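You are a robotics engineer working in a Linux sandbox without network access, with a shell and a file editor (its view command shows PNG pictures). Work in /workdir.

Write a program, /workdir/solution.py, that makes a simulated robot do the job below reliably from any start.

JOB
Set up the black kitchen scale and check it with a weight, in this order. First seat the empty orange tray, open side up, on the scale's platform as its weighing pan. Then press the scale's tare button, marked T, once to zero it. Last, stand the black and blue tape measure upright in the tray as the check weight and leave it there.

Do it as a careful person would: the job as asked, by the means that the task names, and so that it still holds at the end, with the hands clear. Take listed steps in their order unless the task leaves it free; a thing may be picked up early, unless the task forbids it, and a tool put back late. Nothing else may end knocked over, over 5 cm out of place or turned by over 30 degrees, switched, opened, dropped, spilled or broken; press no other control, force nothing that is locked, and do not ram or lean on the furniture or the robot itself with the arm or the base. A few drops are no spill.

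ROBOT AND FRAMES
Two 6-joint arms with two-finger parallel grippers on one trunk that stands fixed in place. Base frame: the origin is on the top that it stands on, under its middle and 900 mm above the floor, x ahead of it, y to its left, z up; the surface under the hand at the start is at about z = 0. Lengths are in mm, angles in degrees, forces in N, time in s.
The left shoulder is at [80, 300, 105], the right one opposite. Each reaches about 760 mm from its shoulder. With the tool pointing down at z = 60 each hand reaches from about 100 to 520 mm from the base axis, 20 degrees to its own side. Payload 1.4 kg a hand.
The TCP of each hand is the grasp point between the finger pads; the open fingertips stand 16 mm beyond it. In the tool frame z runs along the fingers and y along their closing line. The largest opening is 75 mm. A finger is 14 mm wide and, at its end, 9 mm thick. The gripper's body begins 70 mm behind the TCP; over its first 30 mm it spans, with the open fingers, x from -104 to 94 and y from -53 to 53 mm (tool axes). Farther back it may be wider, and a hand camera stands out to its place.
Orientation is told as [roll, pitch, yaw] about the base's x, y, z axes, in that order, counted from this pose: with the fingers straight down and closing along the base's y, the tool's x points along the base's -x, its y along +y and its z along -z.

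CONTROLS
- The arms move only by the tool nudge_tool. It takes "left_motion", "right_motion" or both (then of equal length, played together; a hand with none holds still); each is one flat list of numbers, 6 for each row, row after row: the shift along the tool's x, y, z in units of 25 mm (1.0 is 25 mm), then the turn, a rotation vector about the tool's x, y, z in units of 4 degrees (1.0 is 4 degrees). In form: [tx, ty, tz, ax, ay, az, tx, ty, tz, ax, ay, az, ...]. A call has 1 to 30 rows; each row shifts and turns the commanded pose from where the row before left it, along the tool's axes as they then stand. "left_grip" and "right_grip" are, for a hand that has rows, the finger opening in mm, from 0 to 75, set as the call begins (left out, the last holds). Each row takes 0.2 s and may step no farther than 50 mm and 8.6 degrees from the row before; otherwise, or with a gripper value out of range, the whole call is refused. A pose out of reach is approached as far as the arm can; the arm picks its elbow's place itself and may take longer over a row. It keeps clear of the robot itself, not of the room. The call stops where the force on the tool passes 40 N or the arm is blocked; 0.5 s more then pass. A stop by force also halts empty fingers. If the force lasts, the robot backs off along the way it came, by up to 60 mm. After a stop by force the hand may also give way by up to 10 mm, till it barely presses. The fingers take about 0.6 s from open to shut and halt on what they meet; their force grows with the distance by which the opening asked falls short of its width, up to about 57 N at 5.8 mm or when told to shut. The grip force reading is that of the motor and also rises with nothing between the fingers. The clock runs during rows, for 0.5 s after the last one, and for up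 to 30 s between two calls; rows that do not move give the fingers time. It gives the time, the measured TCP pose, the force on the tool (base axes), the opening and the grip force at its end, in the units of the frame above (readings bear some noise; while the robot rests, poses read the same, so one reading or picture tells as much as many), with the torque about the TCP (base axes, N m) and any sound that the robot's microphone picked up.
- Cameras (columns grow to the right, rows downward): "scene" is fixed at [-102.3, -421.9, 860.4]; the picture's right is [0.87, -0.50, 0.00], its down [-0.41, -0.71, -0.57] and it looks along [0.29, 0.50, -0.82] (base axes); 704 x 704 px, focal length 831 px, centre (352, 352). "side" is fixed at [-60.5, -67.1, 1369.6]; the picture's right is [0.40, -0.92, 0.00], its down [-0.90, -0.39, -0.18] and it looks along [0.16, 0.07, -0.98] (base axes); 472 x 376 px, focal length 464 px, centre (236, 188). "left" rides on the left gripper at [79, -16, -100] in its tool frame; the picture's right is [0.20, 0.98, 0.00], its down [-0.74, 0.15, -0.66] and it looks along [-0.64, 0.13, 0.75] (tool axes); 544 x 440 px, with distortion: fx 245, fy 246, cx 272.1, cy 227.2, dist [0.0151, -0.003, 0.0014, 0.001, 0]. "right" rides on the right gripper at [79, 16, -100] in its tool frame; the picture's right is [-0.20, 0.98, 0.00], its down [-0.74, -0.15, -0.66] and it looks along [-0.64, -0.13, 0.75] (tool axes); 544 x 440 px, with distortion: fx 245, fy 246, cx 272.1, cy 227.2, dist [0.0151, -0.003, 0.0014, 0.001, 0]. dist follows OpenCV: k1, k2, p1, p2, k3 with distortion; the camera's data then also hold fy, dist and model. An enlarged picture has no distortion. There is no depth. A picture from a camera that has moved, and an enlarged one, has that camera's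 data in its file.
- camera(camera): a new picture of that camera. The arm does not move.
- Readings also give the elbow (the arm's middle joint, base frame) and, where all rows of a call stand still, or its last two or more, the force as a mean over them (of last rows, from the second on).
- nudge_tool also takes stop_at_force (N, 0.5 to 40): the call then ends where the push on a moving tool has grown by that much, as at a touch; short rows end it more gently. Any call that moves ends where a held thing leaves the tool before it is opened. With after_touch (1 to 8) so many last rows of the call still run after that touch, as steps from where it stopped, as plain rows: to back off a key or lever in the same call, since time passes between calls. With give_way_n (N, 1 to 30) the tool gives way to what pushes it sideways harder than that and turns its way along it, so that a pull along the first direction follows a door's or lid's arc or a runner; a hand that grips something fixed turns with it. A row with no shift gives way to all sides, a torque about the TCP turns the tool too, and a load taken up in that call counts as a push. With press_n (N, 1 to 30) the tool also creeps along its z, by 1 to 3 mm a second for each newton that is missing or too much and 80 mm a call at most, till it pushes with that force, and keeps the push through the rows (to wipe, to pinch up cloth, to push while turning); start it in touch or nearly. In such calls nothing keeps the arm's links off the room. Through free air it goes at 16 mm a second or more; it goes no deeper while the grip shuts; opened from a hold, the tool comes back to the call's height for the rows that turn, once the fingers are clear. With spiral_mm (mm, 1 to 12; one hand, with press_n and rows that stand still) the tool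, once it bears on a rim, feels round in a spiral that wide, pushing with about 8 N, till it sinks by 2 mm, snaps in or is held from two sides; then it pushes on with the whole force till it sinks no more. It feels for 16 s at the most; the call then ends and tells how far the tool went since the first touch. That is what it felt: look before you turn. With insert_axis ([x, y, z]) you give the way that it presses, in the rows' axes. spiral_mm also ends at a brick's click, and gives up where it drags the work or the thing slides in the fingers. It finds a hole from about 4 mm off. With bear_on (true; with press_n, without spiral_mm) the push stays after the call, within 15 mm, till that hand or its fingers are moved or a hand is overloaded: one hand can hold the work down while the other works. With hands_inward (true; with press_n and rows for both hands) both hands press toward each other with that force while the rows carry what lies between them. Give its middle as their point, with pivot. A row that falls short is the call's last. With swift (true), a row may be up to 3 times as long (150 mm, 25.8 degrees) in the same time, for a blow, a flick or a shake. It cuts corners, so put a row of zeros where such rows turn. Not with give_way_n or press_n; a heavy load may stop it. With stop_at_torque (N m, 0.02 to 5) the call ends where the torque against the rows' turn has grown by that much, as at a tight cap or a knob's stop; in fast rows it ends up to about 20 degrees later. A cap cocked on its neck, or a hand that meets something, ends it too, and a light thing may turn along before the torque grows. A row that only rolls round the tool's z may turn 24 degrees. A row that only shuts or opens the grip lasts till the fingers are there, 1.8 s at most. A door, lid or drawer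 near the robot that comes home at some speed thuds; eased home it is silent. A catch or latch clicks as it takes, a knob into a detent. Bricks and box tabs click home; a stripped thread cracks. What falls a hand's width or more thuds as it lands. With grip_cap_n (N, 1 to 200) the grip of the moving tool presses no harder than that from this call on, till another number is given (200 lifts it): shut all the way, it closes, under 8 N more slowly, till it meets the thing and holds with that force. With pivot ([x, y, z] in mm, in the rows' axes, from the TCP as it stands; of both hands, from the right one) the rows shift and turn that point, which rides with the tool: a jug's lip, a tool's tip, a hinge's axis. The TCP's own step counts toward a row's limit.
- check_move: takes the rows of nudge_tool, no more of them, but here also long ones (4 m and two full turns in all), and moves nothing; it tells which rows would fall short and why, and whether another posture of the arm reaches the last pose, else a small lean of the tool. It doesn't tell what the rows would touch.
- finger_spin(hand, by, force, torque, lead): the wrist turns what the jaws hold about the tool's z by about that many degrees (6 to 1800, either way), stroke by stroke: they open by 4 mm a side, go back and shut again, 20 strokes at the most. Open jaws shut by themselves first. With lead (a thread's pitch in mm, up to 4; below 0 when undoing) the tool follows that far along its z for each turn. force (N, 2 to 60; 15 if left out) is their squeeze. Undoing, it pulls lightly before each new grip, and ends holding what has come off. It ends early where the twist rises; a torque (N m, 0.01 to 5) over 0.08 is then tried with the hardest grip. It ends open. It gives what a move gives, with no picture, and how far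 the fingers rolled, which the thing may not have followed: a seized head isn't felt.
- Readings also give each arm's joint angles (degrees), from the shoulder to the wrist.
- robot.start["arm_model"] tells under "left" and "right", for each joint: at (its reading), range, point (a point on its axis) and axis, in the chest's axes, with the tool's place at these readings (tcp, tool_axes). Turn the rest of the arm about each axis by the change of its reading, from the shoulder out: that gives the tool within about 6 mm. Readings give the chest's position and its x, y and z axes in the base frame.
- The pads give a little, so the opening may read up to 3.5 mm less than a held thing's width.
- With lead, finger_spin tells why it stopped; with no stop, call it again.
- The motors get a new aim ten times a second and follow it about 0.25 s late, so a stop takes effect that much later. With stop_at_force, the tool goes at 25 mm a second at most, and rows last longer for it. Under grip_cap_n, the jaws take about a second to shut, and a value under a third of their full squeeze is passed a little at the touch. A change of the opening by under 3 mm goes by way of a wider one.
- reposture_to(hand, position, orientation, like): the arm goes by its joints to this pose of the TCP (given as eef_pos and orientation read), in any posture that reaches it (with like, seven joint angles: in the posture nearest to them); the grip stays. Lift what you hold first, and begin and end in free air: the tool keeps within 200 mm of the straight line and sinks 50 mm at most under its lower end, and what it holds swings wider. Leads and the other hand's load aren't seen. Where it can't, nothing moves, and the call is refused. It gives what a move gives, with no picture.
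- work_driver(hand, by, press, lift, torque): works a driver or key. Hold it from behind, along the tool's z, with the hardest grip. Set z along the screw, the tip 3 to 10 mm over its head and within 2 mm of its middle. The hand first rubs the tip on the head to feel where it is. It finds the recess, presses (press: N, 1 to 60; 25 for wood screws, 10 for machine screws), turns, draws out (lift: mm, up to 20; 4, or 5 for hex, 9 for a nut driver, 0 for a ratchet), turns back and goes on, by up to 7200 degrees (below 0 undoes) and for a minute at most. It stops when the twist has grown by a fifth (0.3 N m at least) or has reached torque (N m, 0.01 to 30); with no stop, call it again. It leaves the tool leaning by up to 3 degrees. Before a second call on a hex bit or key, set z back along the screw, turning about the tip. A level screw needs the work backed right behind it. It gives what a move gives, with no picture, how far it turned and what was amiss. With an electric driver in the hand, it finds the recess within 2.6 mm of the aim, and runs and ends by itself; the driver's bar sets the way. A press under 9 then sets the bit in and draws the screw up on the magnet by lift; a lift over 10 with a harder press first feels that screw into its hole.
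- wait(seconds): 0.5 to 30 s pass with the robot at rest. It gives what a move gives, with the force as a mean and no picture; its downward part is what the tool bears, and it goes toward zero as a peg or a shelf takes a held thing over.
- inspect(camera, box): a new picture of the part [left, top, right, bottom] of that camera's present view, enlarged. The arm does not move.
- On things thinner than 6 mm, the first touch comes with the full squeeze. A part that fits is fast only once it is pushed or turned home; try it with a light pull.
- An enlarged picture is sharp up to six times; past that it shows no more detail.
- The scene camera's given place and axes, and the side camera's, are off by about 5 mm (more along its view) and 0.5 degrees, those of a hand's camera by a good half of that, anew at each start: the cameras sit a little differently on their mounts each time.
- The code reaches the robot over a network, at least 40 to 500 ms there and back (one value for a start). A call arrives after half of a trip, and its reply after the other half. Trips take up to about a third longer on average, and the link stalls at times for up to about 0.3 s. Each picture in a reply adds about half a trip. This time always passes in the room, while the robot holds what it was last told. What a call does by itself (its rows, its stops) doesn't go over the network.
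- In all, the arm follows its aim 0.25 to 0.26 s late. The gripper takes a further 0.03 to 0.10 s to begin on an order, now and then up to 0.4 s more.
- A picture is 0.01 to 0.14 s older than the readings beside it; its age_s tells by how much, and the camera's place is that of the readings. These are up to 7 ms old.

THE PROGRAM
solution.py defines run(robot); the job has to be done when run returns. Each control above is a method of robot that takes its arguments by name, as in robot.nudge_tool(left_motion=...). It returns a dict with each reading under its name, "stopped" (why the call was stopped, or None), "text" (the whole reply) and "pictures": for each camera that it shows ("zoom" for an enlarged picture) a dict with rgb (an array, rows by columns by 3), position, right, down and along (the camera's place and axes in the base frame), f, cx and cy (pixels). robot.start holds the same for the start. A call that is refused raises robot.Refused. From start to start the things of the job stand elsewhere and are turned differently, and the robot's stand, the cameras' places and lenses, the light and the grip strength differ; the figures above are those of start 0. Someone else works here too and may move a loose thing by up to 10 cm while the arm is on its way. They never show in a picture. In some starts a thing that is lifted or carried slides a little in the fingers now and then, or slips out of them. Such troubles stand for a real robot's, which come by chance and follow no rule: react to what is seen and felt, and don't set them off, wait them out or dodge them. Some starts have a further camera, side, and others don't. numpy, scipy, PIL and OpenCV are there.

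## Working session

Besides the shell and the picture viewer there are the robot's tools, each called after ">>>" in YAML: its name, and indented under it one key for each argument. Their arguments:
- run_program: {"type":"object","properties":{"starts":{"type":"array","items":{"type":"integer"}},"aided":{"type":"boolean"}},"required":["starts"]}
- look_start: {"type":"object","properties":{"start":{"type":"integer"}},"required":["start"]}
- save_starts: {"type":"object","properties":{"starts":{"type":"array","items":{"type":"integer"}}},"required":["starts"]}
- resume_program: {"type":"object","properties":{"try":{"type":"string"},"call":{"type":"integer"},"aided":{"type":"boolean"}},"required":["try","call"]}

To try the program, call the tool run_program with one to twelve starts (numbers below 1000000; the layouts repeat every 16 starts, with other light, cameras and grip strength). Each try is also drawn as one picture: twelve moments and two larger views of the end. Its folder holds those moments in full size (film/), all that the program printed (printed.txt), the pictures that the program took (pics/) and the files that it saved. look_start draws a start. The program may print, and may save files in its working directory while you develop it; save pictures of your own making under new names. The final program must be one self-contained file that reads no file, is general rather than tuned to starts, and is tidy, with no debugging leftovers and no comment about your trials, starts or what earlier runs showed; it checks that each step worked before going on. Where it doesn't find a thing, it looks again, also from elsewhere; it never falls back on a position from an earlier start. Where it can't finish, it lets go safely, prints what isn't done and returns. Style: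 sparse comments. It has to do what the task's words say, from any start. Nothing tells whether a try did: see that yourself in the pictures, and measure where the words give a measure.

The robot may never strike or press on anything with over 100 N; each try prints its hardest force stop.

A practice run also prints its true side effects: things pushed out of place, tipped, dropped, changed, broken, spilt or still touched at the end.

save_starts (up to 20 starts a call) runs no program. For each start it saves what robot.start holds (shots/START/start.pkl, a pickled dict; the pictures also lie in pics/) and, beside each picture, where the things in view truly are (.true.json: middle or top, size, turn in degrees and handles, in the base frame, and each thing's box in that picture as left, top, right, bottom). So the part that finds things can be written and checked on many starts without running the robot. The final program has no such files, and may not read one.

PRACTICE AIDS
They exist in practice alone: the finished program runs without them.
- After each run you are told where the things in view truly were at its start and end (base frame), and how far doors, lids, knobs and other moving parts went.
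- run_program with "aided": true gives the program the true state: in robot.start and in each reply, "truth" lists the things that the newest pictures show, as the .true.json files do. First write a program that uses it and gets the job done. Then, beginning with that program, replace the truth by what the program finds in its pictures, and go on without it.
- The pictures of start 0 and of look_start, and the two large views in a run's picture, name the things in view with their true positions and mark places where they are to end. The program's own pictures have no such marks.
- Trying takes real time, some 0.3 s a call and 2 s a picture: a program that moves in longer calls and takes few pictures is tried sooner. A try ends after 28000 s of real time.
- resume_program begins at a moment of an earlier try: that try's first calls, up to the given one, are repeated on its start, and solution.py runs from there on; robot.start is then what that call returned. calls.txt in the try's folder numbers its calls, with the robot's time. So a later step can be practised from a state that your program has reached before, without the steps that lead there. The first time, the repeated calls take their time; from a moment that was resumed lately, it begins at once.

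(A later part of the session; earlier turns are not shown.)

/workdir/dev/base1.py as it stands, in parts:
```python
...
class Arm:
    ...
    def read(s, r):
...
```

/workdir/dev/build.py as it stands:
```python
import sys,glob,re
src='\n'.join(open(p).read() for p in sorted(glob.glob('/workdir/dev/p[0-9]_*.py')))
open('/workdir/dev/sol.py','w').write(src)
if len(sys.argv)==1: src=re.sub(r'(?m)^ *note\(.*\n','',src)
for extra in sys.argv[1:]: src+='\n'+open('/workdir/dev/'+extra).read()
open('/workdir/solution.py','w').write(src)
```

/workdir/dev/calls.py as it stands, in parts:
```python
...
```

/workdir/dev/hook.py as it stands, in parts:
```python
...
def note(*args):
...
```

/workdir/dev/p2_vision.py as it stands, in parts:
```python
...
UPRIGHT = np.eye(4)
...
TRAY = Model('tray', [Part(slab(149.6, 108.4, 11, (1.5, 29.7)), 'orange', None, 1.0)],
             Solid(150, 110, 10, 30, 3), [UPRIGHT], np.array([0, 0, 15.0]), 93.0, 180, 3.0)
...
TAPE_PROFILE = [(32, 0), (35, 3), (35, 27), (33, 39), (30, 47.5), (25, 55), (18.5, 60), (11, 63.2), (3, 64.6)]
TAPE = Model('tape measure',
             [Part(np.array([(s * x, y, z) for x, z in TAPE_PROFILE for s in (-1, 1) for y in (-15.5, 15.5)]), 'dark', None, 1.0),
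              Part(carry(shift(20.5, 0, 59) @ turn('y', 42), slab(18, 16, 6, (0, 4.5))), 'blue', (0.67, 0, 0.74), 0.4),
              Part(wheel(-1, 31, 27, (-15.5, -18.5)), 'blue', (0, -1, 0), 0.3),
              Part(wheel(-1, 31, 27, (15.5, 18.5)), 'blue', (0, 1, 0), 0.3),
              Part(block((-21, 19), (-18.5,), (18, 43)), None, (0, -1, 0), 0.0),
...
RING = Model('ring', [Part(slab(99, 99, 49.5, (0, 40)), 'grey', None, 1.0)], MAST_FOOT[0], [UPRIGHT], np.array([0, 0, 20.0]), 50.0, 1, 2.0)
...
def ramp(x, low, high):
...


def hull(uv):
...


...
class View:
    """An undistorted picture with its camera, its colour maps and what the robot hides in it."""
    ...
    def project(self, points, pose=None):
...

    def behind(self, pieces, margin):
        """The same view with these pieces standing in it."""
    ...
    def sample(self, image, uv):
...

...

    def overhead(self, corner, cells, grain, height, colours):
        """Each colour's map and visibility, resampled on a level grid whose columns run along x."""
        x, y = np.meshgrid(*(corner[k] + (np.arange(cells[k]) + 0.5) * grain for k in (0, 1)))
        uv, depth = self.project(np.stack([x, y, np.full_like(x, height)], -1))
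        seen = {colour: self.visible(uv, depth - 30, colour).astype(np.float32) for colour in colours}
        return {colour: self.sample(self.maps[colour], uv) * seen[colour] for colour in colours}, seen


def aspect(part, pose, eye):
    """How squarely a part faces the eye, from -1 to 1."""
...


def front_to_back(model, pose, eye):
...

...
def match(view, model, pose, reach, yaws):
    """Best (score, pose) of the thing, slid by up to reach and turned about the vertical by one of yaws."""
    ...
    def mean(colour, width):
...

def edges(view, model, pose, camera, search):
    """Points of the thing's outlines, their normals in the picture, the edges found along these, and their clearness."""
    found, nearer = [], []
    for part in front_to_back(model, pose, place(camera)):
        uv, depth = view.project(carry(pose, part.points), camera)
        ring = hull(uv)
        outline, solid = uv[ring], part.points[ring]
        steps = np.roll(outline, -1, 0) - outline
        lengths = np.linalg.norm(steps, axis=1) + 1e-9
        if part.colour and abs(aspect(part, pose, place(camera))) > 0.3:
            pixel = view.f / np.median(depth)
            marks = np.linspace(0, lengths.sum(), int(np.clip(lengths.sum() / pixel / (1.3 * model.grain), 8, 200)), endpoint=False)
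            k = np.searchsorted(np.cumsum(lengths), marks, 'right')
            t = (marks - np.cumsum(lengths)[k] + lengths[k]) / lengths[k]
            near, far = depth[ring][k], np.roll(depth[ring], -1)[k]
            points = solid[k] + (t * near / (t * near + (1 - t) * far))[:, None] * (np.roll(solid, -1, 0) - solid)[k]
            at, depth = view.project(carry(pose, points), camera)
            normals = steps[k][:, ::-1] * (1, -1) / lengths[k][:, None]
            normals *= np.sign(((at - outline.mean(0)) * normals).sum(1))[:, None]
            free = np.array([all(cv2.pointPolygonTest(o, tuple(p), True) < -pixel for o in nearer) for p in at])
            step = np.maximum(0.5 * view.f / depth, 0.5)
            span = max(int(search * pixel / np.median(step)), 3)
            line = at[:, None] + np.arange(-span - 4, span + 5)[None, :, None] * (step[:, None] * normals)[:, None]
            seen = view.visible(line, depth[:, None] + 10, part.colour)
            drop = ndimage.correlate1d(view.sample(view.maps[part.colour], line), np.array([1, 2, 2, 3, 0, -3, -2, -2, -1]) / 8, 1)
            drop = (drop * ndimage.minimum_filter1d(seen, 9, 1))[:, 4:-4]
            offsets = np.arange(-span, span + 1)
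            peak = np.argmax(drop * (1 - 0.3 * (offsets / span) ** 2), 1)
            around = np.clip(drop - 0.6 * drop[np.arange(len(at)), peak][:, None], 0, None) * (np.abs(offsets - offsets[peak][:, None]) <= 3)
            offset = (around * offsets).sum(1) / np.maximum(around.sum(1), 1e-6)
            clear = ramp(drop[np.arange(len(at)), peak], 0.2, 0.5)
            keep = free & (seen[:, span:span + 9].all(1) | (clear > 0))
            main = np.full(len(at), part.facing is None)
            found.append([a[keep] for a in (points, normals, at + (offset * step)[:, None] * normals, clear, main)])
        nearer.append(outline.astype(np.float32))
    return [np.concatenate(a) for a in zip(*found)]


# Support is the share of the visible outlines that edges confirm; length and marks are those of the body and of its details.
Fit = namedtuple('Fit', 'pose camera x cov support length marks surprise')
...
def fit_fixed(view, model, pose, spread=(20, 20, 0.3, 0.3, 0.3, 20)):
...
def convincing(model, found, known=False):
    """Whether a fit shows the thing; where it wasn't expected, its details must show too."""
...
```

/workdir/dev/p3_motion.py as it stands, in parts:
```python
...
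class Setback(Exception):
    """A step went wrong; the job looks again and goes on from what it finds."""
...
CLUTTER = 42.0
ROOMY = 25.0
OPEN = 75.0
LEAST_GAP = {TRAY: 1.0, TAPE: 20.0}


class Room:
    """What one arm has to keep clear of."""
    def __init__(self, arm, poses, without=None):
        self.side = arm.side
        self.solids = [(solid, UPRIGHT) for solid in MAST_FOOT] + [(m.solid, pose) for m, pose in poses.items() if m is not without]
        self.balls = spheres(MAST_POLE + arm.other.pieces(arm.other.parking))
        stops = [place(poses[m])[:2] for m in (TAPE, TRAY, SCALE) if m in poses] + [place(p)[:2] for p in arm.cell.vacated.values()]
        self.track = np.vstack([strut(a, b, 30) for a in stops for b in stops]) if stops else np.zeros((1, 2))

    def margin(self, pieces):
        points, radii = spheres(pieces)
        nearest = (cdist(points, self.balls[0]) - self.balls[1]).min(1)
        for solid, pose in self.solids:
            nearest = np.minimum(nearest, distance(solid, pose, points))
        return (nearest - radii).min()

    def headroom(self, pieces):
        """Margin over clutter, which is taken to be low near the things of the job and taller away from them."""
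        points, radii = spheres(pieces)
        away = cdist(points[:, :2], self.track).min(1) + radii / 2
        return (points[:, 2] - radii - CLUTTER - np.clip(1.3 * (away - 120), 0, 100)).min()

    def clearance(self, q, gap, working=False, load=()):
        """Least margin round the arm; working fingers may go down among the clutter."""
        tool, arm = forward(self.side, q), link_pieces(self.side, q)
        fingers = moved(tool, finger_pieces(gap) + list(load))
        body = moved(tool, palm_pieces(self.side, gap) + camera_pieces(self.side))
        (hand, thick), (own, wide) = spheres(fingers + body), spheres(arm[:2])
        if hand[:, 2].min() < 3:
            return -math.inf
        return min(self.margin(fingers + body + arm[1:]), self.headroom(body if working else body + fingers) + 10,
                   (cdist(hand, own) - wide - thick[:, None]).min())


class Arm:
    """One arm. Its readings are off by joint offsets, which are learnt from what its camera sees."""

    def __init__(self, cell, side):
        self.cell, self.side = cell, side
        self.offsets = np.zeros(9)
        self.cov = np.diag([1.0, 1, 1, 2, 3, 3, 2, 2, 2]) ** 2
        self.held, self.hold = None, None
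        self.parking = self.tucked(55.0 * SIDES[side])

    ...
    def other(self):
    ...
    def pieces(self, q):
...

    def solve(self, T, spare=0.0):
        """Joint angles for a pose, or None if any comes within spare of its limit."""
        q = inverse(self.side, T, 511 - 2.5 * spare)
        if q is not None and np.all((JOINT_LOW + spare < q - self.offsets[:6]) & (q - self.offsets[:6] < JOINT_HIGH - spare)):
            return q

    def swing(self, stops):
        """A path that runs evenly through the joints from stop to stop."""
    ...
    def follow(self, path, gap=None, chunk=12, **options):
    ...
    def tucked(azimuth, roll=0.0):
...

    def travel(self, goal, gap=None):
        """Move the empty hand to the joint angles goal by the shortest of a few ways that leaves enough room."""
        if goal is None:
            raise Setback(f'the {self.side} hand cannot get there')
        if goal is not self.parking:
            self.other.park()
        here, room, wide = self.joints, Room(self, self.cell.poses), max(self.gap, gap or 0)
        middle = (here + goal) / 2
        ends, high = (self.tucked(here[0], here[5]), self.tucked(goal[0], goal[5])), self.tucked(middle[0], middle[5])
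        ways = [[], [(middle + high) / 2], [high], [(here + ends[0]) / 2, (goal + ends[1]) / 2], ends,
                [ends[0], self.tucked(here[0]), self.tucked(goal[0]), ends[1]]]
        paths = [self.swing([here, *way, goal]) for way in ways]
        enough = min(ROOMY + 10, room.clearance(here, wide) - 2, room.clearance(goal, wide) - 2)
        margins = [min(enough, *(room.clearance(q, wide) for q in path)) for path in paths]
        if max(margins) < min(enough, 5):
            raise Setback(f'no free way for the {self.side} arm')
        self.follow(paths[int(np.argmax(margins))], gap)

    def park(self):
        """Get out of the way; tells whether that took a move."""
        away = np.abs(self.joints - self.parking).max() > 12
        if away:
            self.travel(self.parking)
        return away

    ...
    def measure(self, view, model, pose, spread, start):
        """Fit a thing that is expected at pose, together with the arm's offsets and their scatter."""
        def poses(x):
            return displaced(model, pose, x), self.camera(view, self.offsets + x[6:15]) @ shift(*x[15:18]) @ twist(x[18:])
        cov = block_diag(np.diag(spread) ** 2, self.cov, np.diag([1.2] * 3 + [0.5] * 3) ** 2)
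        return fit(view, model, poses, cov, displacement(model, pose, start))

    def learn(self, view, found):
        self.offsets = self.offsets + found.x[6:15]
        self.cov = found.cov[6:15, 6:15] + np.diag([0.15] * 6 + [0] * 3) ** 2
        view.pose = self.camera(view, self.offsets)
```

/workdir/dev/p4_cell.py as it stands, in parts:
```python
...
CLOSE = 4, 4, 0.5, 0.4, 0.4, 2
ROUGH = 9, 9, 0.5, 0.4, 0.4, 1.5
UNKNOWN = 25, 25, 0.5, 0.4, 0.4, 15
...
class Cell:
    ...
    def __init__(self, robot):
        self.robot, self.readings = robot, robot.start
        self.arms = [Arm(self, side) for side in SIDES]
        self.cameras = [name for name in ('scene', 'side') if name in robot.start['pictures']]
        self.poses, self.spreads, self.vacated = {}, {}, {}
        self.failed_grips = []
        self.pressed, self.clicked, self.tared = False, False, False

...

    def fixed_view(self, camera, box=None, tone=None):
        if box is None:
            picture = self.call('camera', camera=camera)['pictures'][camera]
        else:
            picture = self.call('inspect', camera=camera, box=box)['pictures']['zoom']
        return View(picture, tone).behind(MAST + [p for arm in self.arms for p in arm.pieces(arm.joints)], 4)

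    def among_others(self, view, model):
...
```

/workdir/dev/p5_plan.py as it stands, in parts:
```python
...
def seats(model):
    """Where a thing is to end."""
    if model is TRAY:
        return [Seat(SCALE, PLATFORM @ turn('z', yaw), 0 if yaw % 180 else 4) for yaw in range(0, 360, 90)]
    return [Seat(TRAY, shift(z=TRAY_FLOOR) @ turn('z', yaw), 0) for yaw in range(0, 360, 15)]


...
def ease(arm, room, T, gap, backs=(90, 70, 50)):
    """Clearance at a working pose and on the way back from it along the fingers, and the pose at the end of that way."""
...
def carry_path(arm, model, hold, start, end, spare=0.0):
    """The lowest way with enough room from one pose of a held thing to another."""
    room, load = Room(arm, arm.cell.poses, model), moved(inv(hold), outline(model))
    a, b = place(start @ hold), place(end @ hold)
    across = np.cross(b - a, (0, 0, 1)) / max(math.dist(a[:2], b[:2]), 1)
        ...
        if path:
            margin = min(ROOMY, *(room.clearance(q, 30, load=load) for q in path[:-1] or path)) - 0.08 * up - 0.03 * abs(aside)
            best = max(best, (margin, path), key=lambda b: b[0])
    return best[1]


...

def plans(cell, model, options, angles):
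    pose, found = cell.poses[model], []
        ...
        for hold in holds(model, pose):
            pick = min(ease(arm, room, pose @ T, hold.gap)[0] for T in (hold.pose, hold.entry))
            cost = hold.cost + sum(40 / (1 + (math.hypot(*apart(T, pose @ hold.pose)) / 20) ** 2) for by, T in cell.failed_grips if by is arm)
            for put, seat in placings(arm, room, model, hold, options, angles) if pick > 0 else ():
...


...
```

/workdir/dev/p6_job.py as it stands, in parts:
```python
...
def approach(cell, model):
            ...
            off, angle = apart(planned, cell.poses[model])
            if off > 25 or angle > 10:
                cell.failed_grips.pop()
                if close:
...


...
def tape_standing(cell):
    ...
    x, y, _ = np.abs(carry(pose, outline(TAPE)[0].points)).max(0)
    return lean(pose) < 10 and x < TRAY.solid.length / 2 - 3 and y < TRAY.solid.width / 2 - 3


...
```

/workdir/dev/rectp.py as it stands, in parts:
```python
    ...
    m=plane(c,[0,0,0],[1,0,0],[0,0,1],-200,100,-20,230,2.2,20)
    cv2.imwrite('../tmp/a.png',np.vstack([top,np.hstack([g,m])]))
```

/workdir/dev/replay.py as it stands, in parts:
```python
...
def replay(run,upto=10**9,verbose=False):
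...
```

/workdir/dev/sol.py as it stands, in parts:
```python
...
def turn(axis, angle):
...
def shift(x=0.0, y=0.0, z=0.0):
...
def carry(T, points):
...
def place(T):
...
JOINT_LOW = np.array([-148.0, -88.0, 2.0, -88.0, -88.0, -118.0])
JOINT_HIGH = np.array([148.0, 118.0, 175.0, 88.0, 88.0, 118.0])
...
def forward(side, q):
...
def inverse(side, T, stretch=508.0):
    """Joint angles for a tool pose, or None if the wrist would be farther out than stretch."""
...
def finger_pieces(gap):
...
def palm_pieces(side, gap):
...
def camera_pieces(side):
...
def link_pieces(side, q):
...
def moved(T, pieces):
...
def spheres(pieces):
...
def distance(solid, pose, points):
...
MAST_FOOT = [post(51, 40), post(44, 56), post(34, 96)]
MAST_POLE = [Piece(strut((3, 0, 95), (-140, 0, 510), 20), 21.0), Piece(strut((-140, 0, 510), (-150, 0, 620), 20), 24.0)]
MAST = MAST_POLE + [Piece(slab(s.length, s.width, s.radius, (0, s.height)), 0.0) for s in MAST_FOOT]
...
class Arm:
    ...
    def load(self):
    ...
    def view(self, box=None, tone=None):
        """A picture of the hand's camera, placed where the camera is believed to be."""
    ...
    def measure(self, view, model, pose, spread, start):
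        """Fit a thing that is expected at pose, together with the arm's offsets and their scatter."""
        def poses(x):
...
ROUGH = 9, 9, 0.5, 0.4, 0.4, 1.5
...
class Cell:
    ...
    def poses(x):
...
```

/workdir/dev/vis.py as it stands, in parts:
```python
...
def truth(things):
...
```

View /workdir/tmp/a.png

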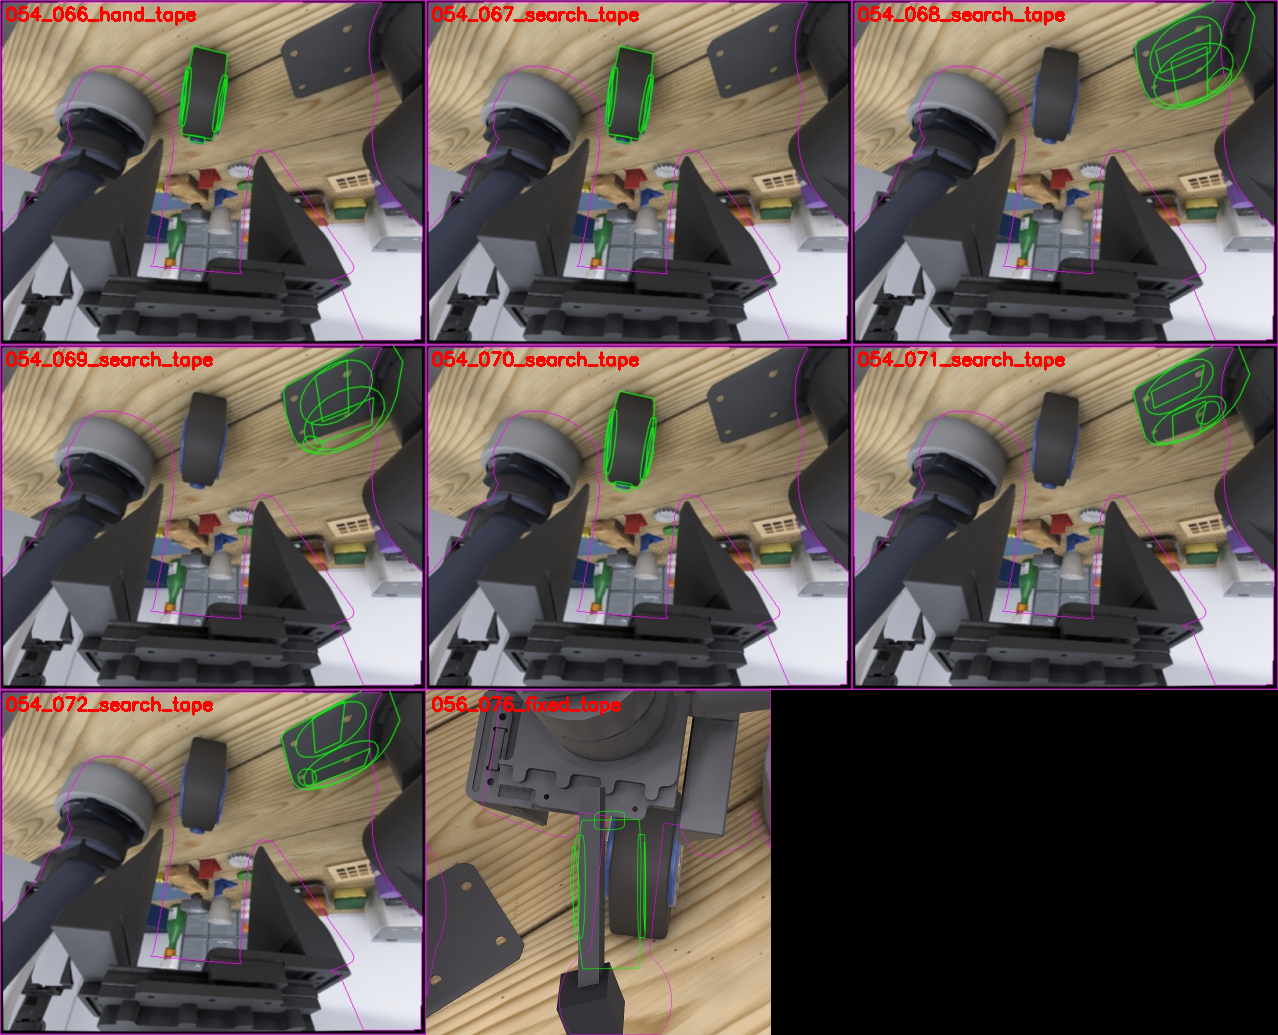

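```bash
cd /workdir/dev && cat > t_x.py <<'EOF'
from replay import *
import importlib.util
c,L=replay('011_start28',53)
print(c.poses.keys() and [m.name for m in c.poses])
arm=c.arms[0]; print(arm.offsets, np.sqrt(np.diag(arm.cov)))
class R:
    Refused=Exception
    def camera(s,**k): return L[53][2]
c.robot=R(); c.readings=L[52][2]
v=arm.view(); known=truth(L[53][2]['truth']['things'] if isinstance(L[53][2]['truth'],dict) else L[53][2]['truth'])['tape measure']
known=shift(-6,0,0)@known
ims=[]
for infl in (0,0.5,1.0):
    a=copy.copy(arm); a.cov=arm.cov+np.diag([infl]*6+[0]*3)**2
    f=a.measure(v,TAPE,known,ROUGH,match(v,TAPE,known,60,range(-12,13,4))[1])
    print(infl,f.support,f.length,f.marks,f.surprise,f.x, place(f.camera)-place(v.pose))
    pts,n,t,clear,main=edges(v,TAPE,f.pose,f.camera,5)
    uv,_=v.project(carry(f.pose,pts),f.camera); o=uv.mean(0).astype(int)-80
    im=cv2.resize(v.rgb[o[1]:o[1]+160,o[0]+30:o[0]+130,::-1],None,fx=4,fy=4,interpolation=cv2.INTER_CUBIC)
    for a_,b_,cl in zip(uv,t,clear):
        cv2.circle(im,tuple(((a_-o-(30,0))*4).astype(int)),1,(0,255,0),-1); cv2.circle(im,tuple(((b_-o-(30,0))*4).astype(int)),2,(0,0,255) if cl>.5 else (255,0,0),-1)
    ims.append(im)
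cv2.imwrite('../tmp/a.png',np.hstack(ims))
EOF
python3 t_x.py
```

```text
stop at 53 camera
['jar', 'glue stick', 'scale', 'tape measure', 'tray']
[ 0.3  0.2  0.1  2.2  0.3 -2.7 -1.6  0.1 -0.3] [0.4 0.4 0.7 0.6 0.5 0.8 1.5 1.7 1.8]
0 0.48300534 108.31396 0.0 2.2050063632956096 [-4.2 -6.1  0.1  0.   0.  -0.1  0.  -0.2  0.5 -0.1 -0.1 -0.1 -0.1 -0.1  0.3  0.2 -0.5  0.3  0.2  0.1  0. ] [ 1.   1.2 -2.3]
0.5 0.6786116 152.17865 0.0 3.3825581379193608 [-3.  -0.5  0.1 -0.   0.  -0.2  0.1  0.2  1.   0.1 -0.1 -0.2 -0.1 -0.2  0.2  0.1 -0.5  0.3  0.2  0.1  0.1] [ 1.8  2.2 -5.5]
1.0 0.6722399 150.7498 0.0 4.137580917339275 [-2.3  4.5  0.1 -0.   0.  -0.2  0.3  0.9  1.8  0.1  0.  -0.1 -0.1 -0.3  0.2 -0.  -0.4  0.2  0.1  0.   0.1] [  2.6   2.5 -10.4]
```

View /workdir/tmp/a.png

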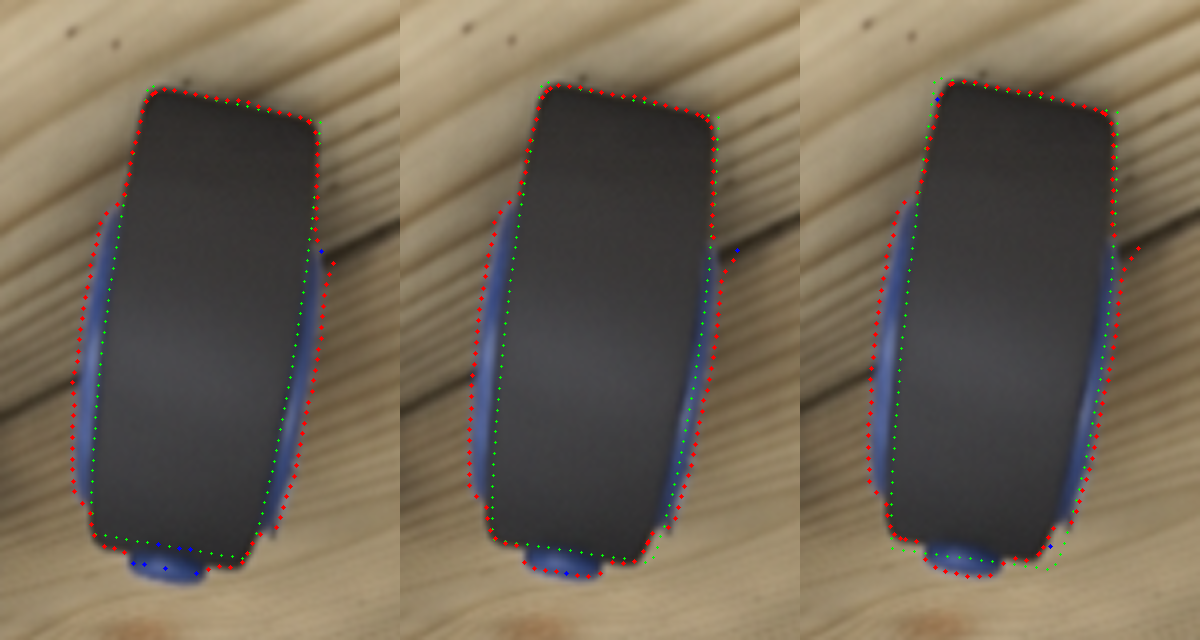

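```bash
cd /workdir/dev && python3 calls.py 011_start28 67-78; python3 - <<'EOF'
import pickle,numpy as np
from sol import *
L=pickle.load(open('../runs/011_start28/log.pkl','rb'))
for i in range(66,74):
    r=L[i][2]
    if 'left_joint angles' in r: print(i+1,r['left_joint angles'])
print(np.reshape(L[71][1]['left_motion'],(-1,6)).round(2))
for j in L[0][2]['arm_model']['left']['joints'] if 'joints' in L[0][2]['arm_model']['left'] else [L[0][2]['arm_model']['left']]: print(j)
EOF
```

```text
67 l t 132.0 rows 9 [ 0.6 -1.9 48.8] {'stop_at_force': 16} pos [7.7, 113.1, 54.9] [3.1, 10.4, 142.6] F [-0.6, -0.3, 2.0] gap 54.3 0.1 
68 l t 133.6 rows 4 [0. 0. 0.] {'left_grip': 0.0} pos [8.2, 112.9, 55.0] [3.2, 10.4, 142.8] F [0.9, 1.4, 0.3] gap 31.8 53.7 
69 l t 135.2 rows 5 [ 10.8   2.6 -59.1] {} pos [9.3, 113.7, 112.6] [3.0, 10.1, 142.9] F [-0.1, 1.2, -4.8] gap 31.8 54.2 
70 l t 137.6 rows 6 [119.6 -54.6 -38.2] {} pos [136.6, 113.6, 170.1] [3.4, 10.8, 165.3] F [-0.4, 0.8, -4.9] gap 31.8 53.7 
71 l t 139.4 rows 6 [131.3 -13.3  25.2] {} pos [266.3, 111.4, 169.7] [2.8, 10.9, -171.0] F [-1.8, 1.7, -5.0] gap 31.8 53.6 
72 l t 140.2 rows 6 [125.1  34.6  35.8] {} pos [266.3, 111.3, 169.7] [2.8, 10.9, -171.0] F [-1.6, 1.2, -3.7] gap 31.8 54.0 
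73 l t 142.6 rows 8 [194.   90.6  99.2] {} pos [503.9, 103.1, 117.7] [3.7, 10.5, -133.4] F [-7.6, 4.4, -5.1] gap 31.7 54.2 
75 l t 144.4 rows 4 [  6.1 -13.8  26. ] {} pos [502.2, 119.9, 90.0] [2.6, 10.7, -131.7] F [5.0, -4.2, -1.7] gap 31.7 54.1 
76 l t 145.8 rows 4 [-1.3  0.1  4.8] {} pos [502.4, 119.9, 84.2] [2.8, 10.7, -131.6] F [5.4, -3.1, -2.2] gap 31.7 54.1 
77 l t 147.2 rows 4 [-1.3  0.1  4.8] {} pos [503.6, 119.9, 81.7] [3.1, 11.5, -131.5] F [5.6, -2.8, 1.5] gap 31.7 53.7 
78 l t 148.8 rows 4 [0. 0. 0.] {'left_grip': 54.0} pos [504.7, 120.6, 83.3] [3.8, 11.6, -131.2] F [4.1, -2.1, 0.9] gap 53.8 0.1 
67 [127.8, -21.3, 0.0, 140.4, 57.9, 100.4, -90.1]
68 [127.7, -21.4, 0.0, 140.4, 57.8, 100.4, -90.1]
69 [127.3, -23.6, 0.0, 128.5, 72.2, 100.1, -90.4]
70 [87.4, -26.1, 0.0, 116.9, 82.7, 99.2, -108.2]
71 [55.6, -10.2, 0.0, 106.4, 76.5, 98.6, -116.2]
72 [55.6, -10.2, 0.0, 106.4, 76.4, 98.6, -116.2]
73 [32.2, 43.3, 0.0, 49.2, 81.8, 99.6, -102.0]
[[ 1.06  0.1   0.19  0.13  0.14 -0.53]
 [ 0.85  0.16  0.18  0.18  0.04 -0.91]
 [ 0.84  0.21  0.18  0.17  0.04 -0.91]
 [ 0.82  0.27  0.18  0.17  0.03 -0.91]
 [ 0.8   0.32  0.18  0.17  0.03 -0.91]
 [ 0.63  0.33  0.52  0.17  0.03 -0.91]]
{'at': [0.29, 24.55, 0.0, 76.08, 78.98, 89.65, 0.53], 'range': [[-148.0, 173.0], [-88.0, 118.0], [0.0, 0.0], [2.0, 175.0], [-88.0, 88.0], [2.0, 178.0], [-118.0, 118.0]], 'point': [[60.0, 300.0, -40.9], [80.0, 299.9, 0.0], [80.0, 299.9, 0.0], [189.7, 299.3, 240.2], [441.6, 298.1, 253.9], [481.6, 297.9, 180.2], [442.3, 297.9, 144.6]], 'axis': [[0.0, 0.0, -1.0], [0.005, 1.0, 0.0], [0.0, 0.0, 0.0], [0.005, 1.0, 0.0], [0.005, 1.0, 0.0], [1.0, -0.005, 0.0067], [-0.0067, 0.0062, 1.0]], 'slides': [False, False, False, False, False, False, False], 'tcp': [399.2, 296.9, 13.3], 'tool_axes': [[-1.0, -0.0042, -0.0067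], [-0.0042, 1.0, -0.0062], [0.0067, -0.0062, -1.0]]}
```

```bash
cd /workdir/dev
python3 - <<'EOF'
def sub(path,a,b):
    s=open(path).read(); assert s.count(a)==1,(path,a,s.count(a)); open(path,'w').write(s.replace(a,b))

# silhouette edges
s=open('p2_vision.py').read()
a=s.index('def edges('); b=s.index('# Support is the share')
s=s[:a]+'''def edges(view, model, pose, camera, search):
    """Points of the thing's outlines, their normals in the picture, the edges found along these, and their clearness."""
    parts, found = front_to_back(model, pose, place(camera)), []
    shapes = [view.project(carry(pose, part.points), camera) for part in parts]
    outlines = [uv[hull(uv)].astype(np.float32) for uv, _ in shapes]
    for index, (part, (uv, depth)) in enumerate(zip(parts, shapes)):
        detail = part.facing is not None and aspect(part, pose, place(camera)) > 0.3
        if part.colour is None:
            continue
        colour = part.colour if detail else model.parts[0].colour
        covers = outlines[:index] + ([] if detail else outlines[index + 1:])
        ring, pixel = hull(uv), view.f / np.median(depth)
        outline, solid = uv[ring], part.points[ring]
        steps = np.roll(outline, -1, 0) - outline
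        lengths = np.linalg.norm(steps, axis=1) + 1e-9
        marks = np.linspace(0, lengths.sum(), int(np.clip(lengths.sum() / pixel / (1.3 * model.grain), 8, 200)), endpoint=False)
        k = np.searchsorted(np.cumsum(lengths), marks, 'right')
        t = (marks - np.cumsum(lengths)[k] + lengths[k]) / lengths[k]
        near, far = depth[ring][k], np.roll(depth[ring], -1)[k]
        points = solid[k] + (t * near / (t * near + (1 - t) * far))[:, None] * (np.roll(solid, -1, 0) - solid)[k]
        at, depth = view.project(carry(pose, points), camera)
        normals = steps[k][:, ::-1] * (1, -1) / lengths[k][:, None]
        normals *= np.sign(((at - outline.mean(0)) * normals).sum(1))[:, None]
        free = np.array([all(cv2.pointPolygonTest(o, tuple(p), True) < -(pixel if detail else 0) for o in covers) for p in at])
        targets, clear, visible = view.falls(colour, at, normals, depth, search)
        found.append([a[free & visible] for a in (points, normals, targets, clear, np.full(len(at), not detail))])
    return [np.concatenate(a) for a in zip(*found)]


'''+s[b:]
s=s.replace('''    def overhead(self, corner''','''    def falls(self, colour, at, normals, depth, search):
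        """Where a colour ends along the normals through some points, how clearly, and whether that can be seen."""
        step = np.maximum(0.5 * self.f / depth, 0.5)
        span = max(int(search * np.median(self.f / depth / step)), 3)
        line = at[:, None] + np.arange(-span - 4, span + 5)[None, :, None] * (step[:, None] * normals)[:, None]
        seen = self.visible(line, depth[:, None] + 10, colour)
        drop = ndimage.correlate1d(self.sample(self.maps[colour], line), np.array([1, 2, 2, 3, 0, -3, -2, -2, -1]) / 8, 1)
        drop = (drop * ndimage.minimum_filter1d(seen, 9, 1))[:, 4:-4]
        offsets = np.arange(-span, span + 1)
        peak = np.argmax(drop * (1 - 0.3 * (offsets / span) ** 2), 1)
        steepest = drop[np.arange(len(at)), peak]
        around = np.clip(drop - 0.6 * steepest[:, None], 0, None) * (np.abs(offsets - offsets[peak][:, None]) <= 3)
        offset = (around * offsets).sum(1) / np.maximum(around.sum(1), 1e-6)
        clear = ramp(steepest, 0.2, 0.5)
        return at + (offset * step)[:, None] * normals, clear, seen[:, span:span + 9].all(1) | (clear > 0)

    def overhead(self, corner''')
s=s.replace('''        detail = part.facing is not None and aspect(part, pose, place(camera)) > 0.3
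        if part.colour is None:
            continue
''','''        if part.colour is None:
            continue
        detail = part.facing is not None and aspect(part, pose, place(camera)) > 0.3
''')
open('p2_vision.py','w').write(s)

# aimed fixed cameras
sub('p4_cell.py','''        return View(picture, tone).behind(MAST + [p for arm in self.arms for p in arm.pieces(arm.joints)], 4)
''','''        view, arms = View(picture, tone), [p for arm in self.arms for p in arm.pieces(arm.joints)]
        if box is None and camera not in self.aims:
            clear = view.behind(MAST_POLE + arms, 4)
            ring = fit_fixed(clear, RING, match(clear, RING, UPRIGHT, 26, [0])[1])
            note('ring', camera, RING, 0, ring, clear)
            if convincing(RING, ring):
                self.aims[camera] = shift(*-place(ring.pose))
        view.pose = self.aims.get(camera, UPRIGHT) @ view.pose
        return view.behind(MAST + arms, 4)
''')
sub('p4_cell.py','''    def fixed_view(self, camera, box=None, tone=None):
''','''    def fixed_view(self, camera, box=None, tone=None):
        """A picture of a fixed camera, whose place is corrected by where it shows the mast."""
''')
sub('p4_cell.py','self.poses, self.spreads, self.vacated = {}, {}, {}','self.aims, self.poses, self.spreads, self.vacated = {}, {}, {}, {}')
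sub('p4_cell.py','ROUGH = 9, 9,','ROUGH = 5, 5,')

# drift with posture
sub('p3_motion.py','''        cov = block_diag(np.diag(spread) ** 2, self.cov, np.diag''','''        drift = 0.15 + 0.005 * np.abs(self.joints_read - self.learnt_at).max()
        cov = block_diag(np.diag(spread) ** 2, self.cov + np.diag([drift] * 6 + [0] * 3) ** 2, np.diag''')
sub('p3_motion.py','''        self.offsets = self.offsets + found.x[6:15]
        self.cov = found.cov[6:15, 6:15] + np.diag([0.15] * 6 + [0] * 3) ** 2
''','''        self.offsets, self.cov, self.learnt_at = self.offsets + found.x[6:15], found.cov[6:15, 6:15], self.joints_read
''')
sub('p3_motion.py','''        self.held, self.hold = None, None
''','''        self.learnt_at = self.joints_read
        self.held, self.hold = None, None
''')

# the robot's own guard, in the frame of its readings
sub('p3_motion.py','''        self.side = arm.side
        self.solids''','''        self.side, self.offsets = arm.side, arm.offsets[:6]
        self.solids''')
s=open('p3_motion.py').read()
a=s.index('    def margin(self'); b=s.index('    def headroom(')
s=s[:a]+'''    def margin(self, pieces, solids):
        points, radii = spheres(pieces)
        nearest = (cdist(points, self.balls[0]) - self.balls[1]).min(1)
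        for solid, pose in solids:
            nearest = np.minimum(nearest, distance(solid, pose, points))
        return (nearest - radii).min()

'''+s[b:]
a=s.index('    def clearance(self'); b=s.index('class Arm:')
s=s[:a]+'''    def clearance(self, q, gap, working=False, load=()):
        """Least margin round the arm; working fingers may go down among the clutter."""
        tool, arm = forward(self.side, q), link_pieces(self.side, q)
        tips, back = finger_pieces(gap), palm_pieces(self.side, gap) + camera_pieces(self.side)
        fingers, body = moved(tool, tips + list(load)), moved(tool, back)
        (hand, thick), (own, wide) = spheres(fingers + body), spheres(arm[:2])
        if hand[:, 2].min() < 3:
            return -math.inf
        # The robot itself keeps the hand off the mast, and goes by its readings for that.
        guarded = self.margin(moved(forward(self.side, q - self.offsets), tips + back), MAST_SOLIDS) - GUARD
        return min(self.margin(fingers + body + arm[1:], self.solids), self.headroom(body if working else body + fingers) + 10,
                   (cdist(hand, own) - wide - thick[:, None]).min(), guarded)


'''+s[b:]
s=s.replace("[(solid, UPRIGHT) for solid in MAST_FOOT] + [(m.solid","MAST_SOLIDS + [(m.solid")
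s=s.replace("ROOMY = 25.0\n","ROOMY = 25.0\nGUARD = 8.0\nMAST_SOLIDS = [(solid, UPRIGHT) for solid in MAST_FOOT]\n")
s=s.replace('''    def solve(self, T, spare=0.0):
        """Joint angles for a pose, or None if any comes within spare of its limit."""
        q = inverse(self.side, T, 511 - 2.5 * spare)
        if q is not None and np.all((JOINT_LOW + spare < q - self.offsets[:6]) & (q - self.offsets[:6] < JOINT_HIGH - spare)):
            return q
''','''    def slack(self, q):
        """How near any joint comes to its limit."""
        return min((q - self.offsets[:6] - JOINT_LOW).min(), (JOINT_HIGH + self.offsets[:6] - q).min())

    def solve(self, T, spare=0.0):
        """Joint angles for a pose, or None if any comes within spare of its limit."""
        q = inverse(self.side, T, 511 - 2.5 * spare)
        return q if q is not None and self.slack(q) > spare else None
''')
a=s.index('    def travel(self'); b=s.index('    def park(')
s=s[:a]+'''    def way_out(self, room, q, gap):
        """Small steps of the joints from q toward more room."""
        steps, trail = np.array([(*s, 0, 0) for s in itertools.product((-2, 0, 2), (-2, 0, 2), (-3, 0, 3), (-3, 0, 3))]), [q]
        while room.clearance(trail[-1], gap) < ROOMY and len(trail) < 12:
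            trail.append(max(trail[-1] + steps, key=lambda p: room.clearance(p, gap) + 5 * min(self.slack(p) - 2, 0)))
        return trail

    def travel(self, goal, gap=None):
        """Move the empty hand to the joint angles goal by the shortest of a few ways that leaves enough room."""
        if goal is None:
            raise Setback(f'the {self.side} hand cannot get there')
        if goal is not self.parking:
            self.other.park()
        room, wide = Room(self, self.cell.poses), max(self.gap, gap or 0)
        out, back = self.way_out(room, self.joints, wide), self.way_out(room, goal, wide)[::-1]
        a, b = out[-1], back[0]
        middle = (a + b) / 2
        ends, high = (self.tucked(a[0], a[5]), self.tucked(b[0], b[5])), self.tucked(middle[0], middle[5])
        ways = [[], [(middle + high) / 2], [high], [(a + ends[0]) / 2, (b + ends[1]) / 2], ends,
                [ends[0], self.tucked(a[0]), self.tucked(b[0]), ends[1]]]
        paths = [self.swing([a, *way, b]) for way in ways]
        enough = min(ROOMY + 10, room.clearance(a, wide) - 2, room.clearance(b, wide) - 2)
        margins = [min(enough, *(room.clearance(q, wide) for q in path)) for path in paths]
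        if max(margins) < min(enough, 5):
            raise Setback(f'no free way for the {self.side} arm')
        self.follow(out[1:] + paths[int(np.argmax(margins))] + back[1:], gap)

'''+s[b:]
open('p3_motion.py','w').write(s)

sub('p5_plan.py','''            margin = min(ROOMY, *(room.clearance(q, 30, load=load) for q in path[:-1] or path)) - 0.08 * up - 0.03 * abs(aside)
            best = max(best, (margin, path), key=lambda b: b[0])''','''            margin = min(ROOMY, *(room.clearance(q, 30, load=load) for q in path[:-1] or path))
            strain = 1 + 0.2 * max(5 - min(map(arm.slack, path)), 0)
            best = max(best, ((margin - 0.08 * up - 0.03 * abs(aside)) / strain, path), key=lambda b: b[0])''')
sub('p5_plan.py',"@ turn('z', yaw), 0) for yaw in range(0, 360, 15)]","@ turn('z', yaw), 3 * abs(math.sin(math.radians(yaw)))) for yaw in range(0, 360, 15)]")
sub('p5_plan.py','''def plans(cell''','''def room_to_pick(arm, room, pose, hold):
    return min(ease(arm, room, pose @ T, hold.gap)[0] for T in (hold.pose, hold.entry))


def plans(cell''')
sub('p5_plan.py',"pick = min(ease(arm, room, pose @ T, hold.gap)[0] for T in (hold.pose, hold.entry))\n            cost","pick = room_to_pick(arm, room, pose, hold)\n            cost")
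sub('p6_job.py','''            if off > 25 or angle > 10:
''','''            if off > 25 or angle > 10 or room_to_pick(arm, Room(arm, cell.poses, model), cell.poses[model], hold) < 0:
''')
sub('p6_job.py',"x < TRAY.solid.length / 2 - 3 and y < TRAY.solid.width / 2 - 3","x < TRAY.solid.length / 2 + 3 and y < TRAY.solid.width / 2 + 3")
EOF
python3 build.py hook.py && python3 t_x.py && python3 t_plan.py
```

```text
Setback: the left hand fell short.
Setback: the left hand fell short.
stop at 27 nudge_tool
['jar', 'tray', 'glue stick', 'scale', 'tape measure']
[ 0.6  0.3 -0.1  1.7  0.4 -3.1 -1.5 -0.1 -0.4] [0.7 0.7 0.7 0.6 0.7 1.1 1.8 1.9 1.9]
0 0.9878713 246.57268 0.0 4.909587442969464 [-3.1 -2.3  0.1  0.  -0.  -0.3  0.3  0.   1.1  0.3 -0.2 -0.1 -0.  -0.1  0.4  0.3 -0.5  0.3  0.2  0.2  0. ] [ 2.5  2.9 -5.8]
0.5 0.98765707 246.51921 0.0 3.6858360234195433 [-2.6 -1.5  0.1  0.  -0.  -0.3  0.3  0.2  1.3  0.3 -0.2  0.1 -0.1 -0.   0.3  0.2 -0.4  0.3  0.2  0.1 -0. ] [ 2.7  2.8 -6.5]
1.0 0.9808131 244.81096 0.0 2.173358764388437 [-1.9 -0.9  0.   0.  -0.  -0.3  0.5  0.3  1.4  0.3 -0.2  0.2 -0.1  0.   0.2  0.1 -0.2  0.2  0.1  0.1 -0. ] [ 2.9  2.4 -7.1]
0 | left 23 hold [ -0. -53.  30.] yaw -0 tilt 10 seat [16.  0. 18.] -90 0 | left 35 hold [ 0.  0. 42.] yaw 180 tilt 20 seat [0. 0. 3.] -105 0 | view l 0 15 press r 0 25 8.4s
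1 | left 22 hold [ -0. -53.  30.] yaw -0 tilt 20 seat [16.  0. 18.] -90 0 | right 34 hold [ 0.  0. 42.] yaw 180 tilt 35 seat [0. 0. 3.] -90 0 | view l -0 15 press r 0 25 8.8s
2 | left 22 hold [ -0. -53.  30.] yaw -0 tilt 20 seat [16.  0. 18.] -90 0 | right 24 hold [ 0.  0. 52.] yaw 0 tilt 35 seat [0. 0. 3.] 135 0 | view l -0 15 press r 0 25 8.4s
3 | left 23 hold [ -0. -53.  30.] yaw -0 tilt 10 seat [16.  0. 18.] -90 0 | left 35 hold [ 0.  0. 42.] yaw 0 tilt 20 seat [0. 0. 3.] 75 0 | view l 0 15 press r 0 25 8.6s
4 | left 23 hold [ -0. -53.  30.] yaw -0 tilt 10 seat [16.  0. 18.] -90 0 | left 33 hold [ 0.  0. 42.] yaw 0 tilt 20 seat [0. 0. 3.] 75 0 | view l 0 10 press r 0 25 9.4s
5 | left 23 hold [ -0. -53.  30.] yaw -0 tilt 10 seat [16.  0. 18.] -90 0 | left 17 hold [ 0.  0. 42.] yaw 0 tilt 20 seat [0. 0. 3.] 75 0 | view l 0 15 press r 0 25 8.0s
6 | left 23 hold [ -0. -53.  30.] yaw -0 tilt 10 seat [16.  0. 18.] -90 0 | left 31 hold [ 0.  0. 42.] yaw 0 tilt 20 seat [0. 0. 3.] 75 0 | view l 0 15 press r 0 25 9.1s
7 | right 23 hold [ 0. 53. 30.] yaw 180 tilt 10 seat [16.  0. 18.] 90 0 | right 36 hold [ 0.  0. 42.] yaw 0 tilt 15 seat [0. 0. 3.] -105 0 | view r -0 10 press r 0 25 10.0s
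8 | left 23 hold [ -0. -53.  30.] yaw -0 tilt 10 seat [16.  0. 18.] -90 0 | left 27 hold [ 0.  0. 42.] yaw 180 tilt 20 seat [0. 0. 3.] -105 0 | view l 0 15 press r 0 25 8.3s
9 | left 22 hold [ -0. -53.  30.] yaw -0 tilt 20 seat [16.  0. 18.] -90 0 | left 4 hold [ 0.   3.  30.3] yaw -90 tilt 25 seat [0. 0. 3.] 165 0 | view l -0 15 press r 0 25 8.2s
10 | left 23 hold [ -0. -53.  30.] yaw -0 tilt 10 seat [16.  0. 18.] -90 0 | left 35 hold [ 0.  0. 42.] yaw 180 tilt 20 seat [0. 0. 3.] -105 0 | view l 0 15 press r 0 25 7.0s
11 | left 23 hold [ -0. -53.  30.] yaw -0 tilt 10 seat [16.  0. 18.] -90 0 | left 4 hold [ 0.   4.  29.7] yaw -90 tilt 35 seat [0. 0. 3.] 180 0 | view l 0 10 press l 0 25 8.8s
12 | left 23 hold [ -0. -53.  30.] yaw -0 tilt 10 seat [16.  0. 18.] -90 0 | left 31 hold [ 0.  0. 42.] yaw 0 tilt 30 seat [0. 0. 3.] 75 0 | view l 0 10 press l 0 25 9.0s
13 | left 23 hold [ -0. -53.  30.] yaw -0 tilt 10 seat [16.  0. 18.] -90 0 | left 32 hold [ 0.  0. 42.] yaw 0 tilt 20 seat [0. 0. 3.] 75 0 | view l 0 15 press r 0 25 9.1s
14 | left 23 hold [ -0. -53.  30.] yaw -0 tilt 10 seat [16.  0. 18.] -90 0 | right 15 hold [ 0.  0. 52.] yaw 0 tilt 35 seat [0. 0. 3.] 135 0 | view l 0 15 press r 0 25 10.5s
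15 | left 22 hold [ -0. -53.  30.] yaw -0 tilt 20 seat [16.  0. 18.] -90 0 | right 25 hold [ 0.  0. 42.] yaw 0 tilt 30 seat [0. 0. 3.] 120 0 | view l -0 15 press r 0 25 9.4s
```

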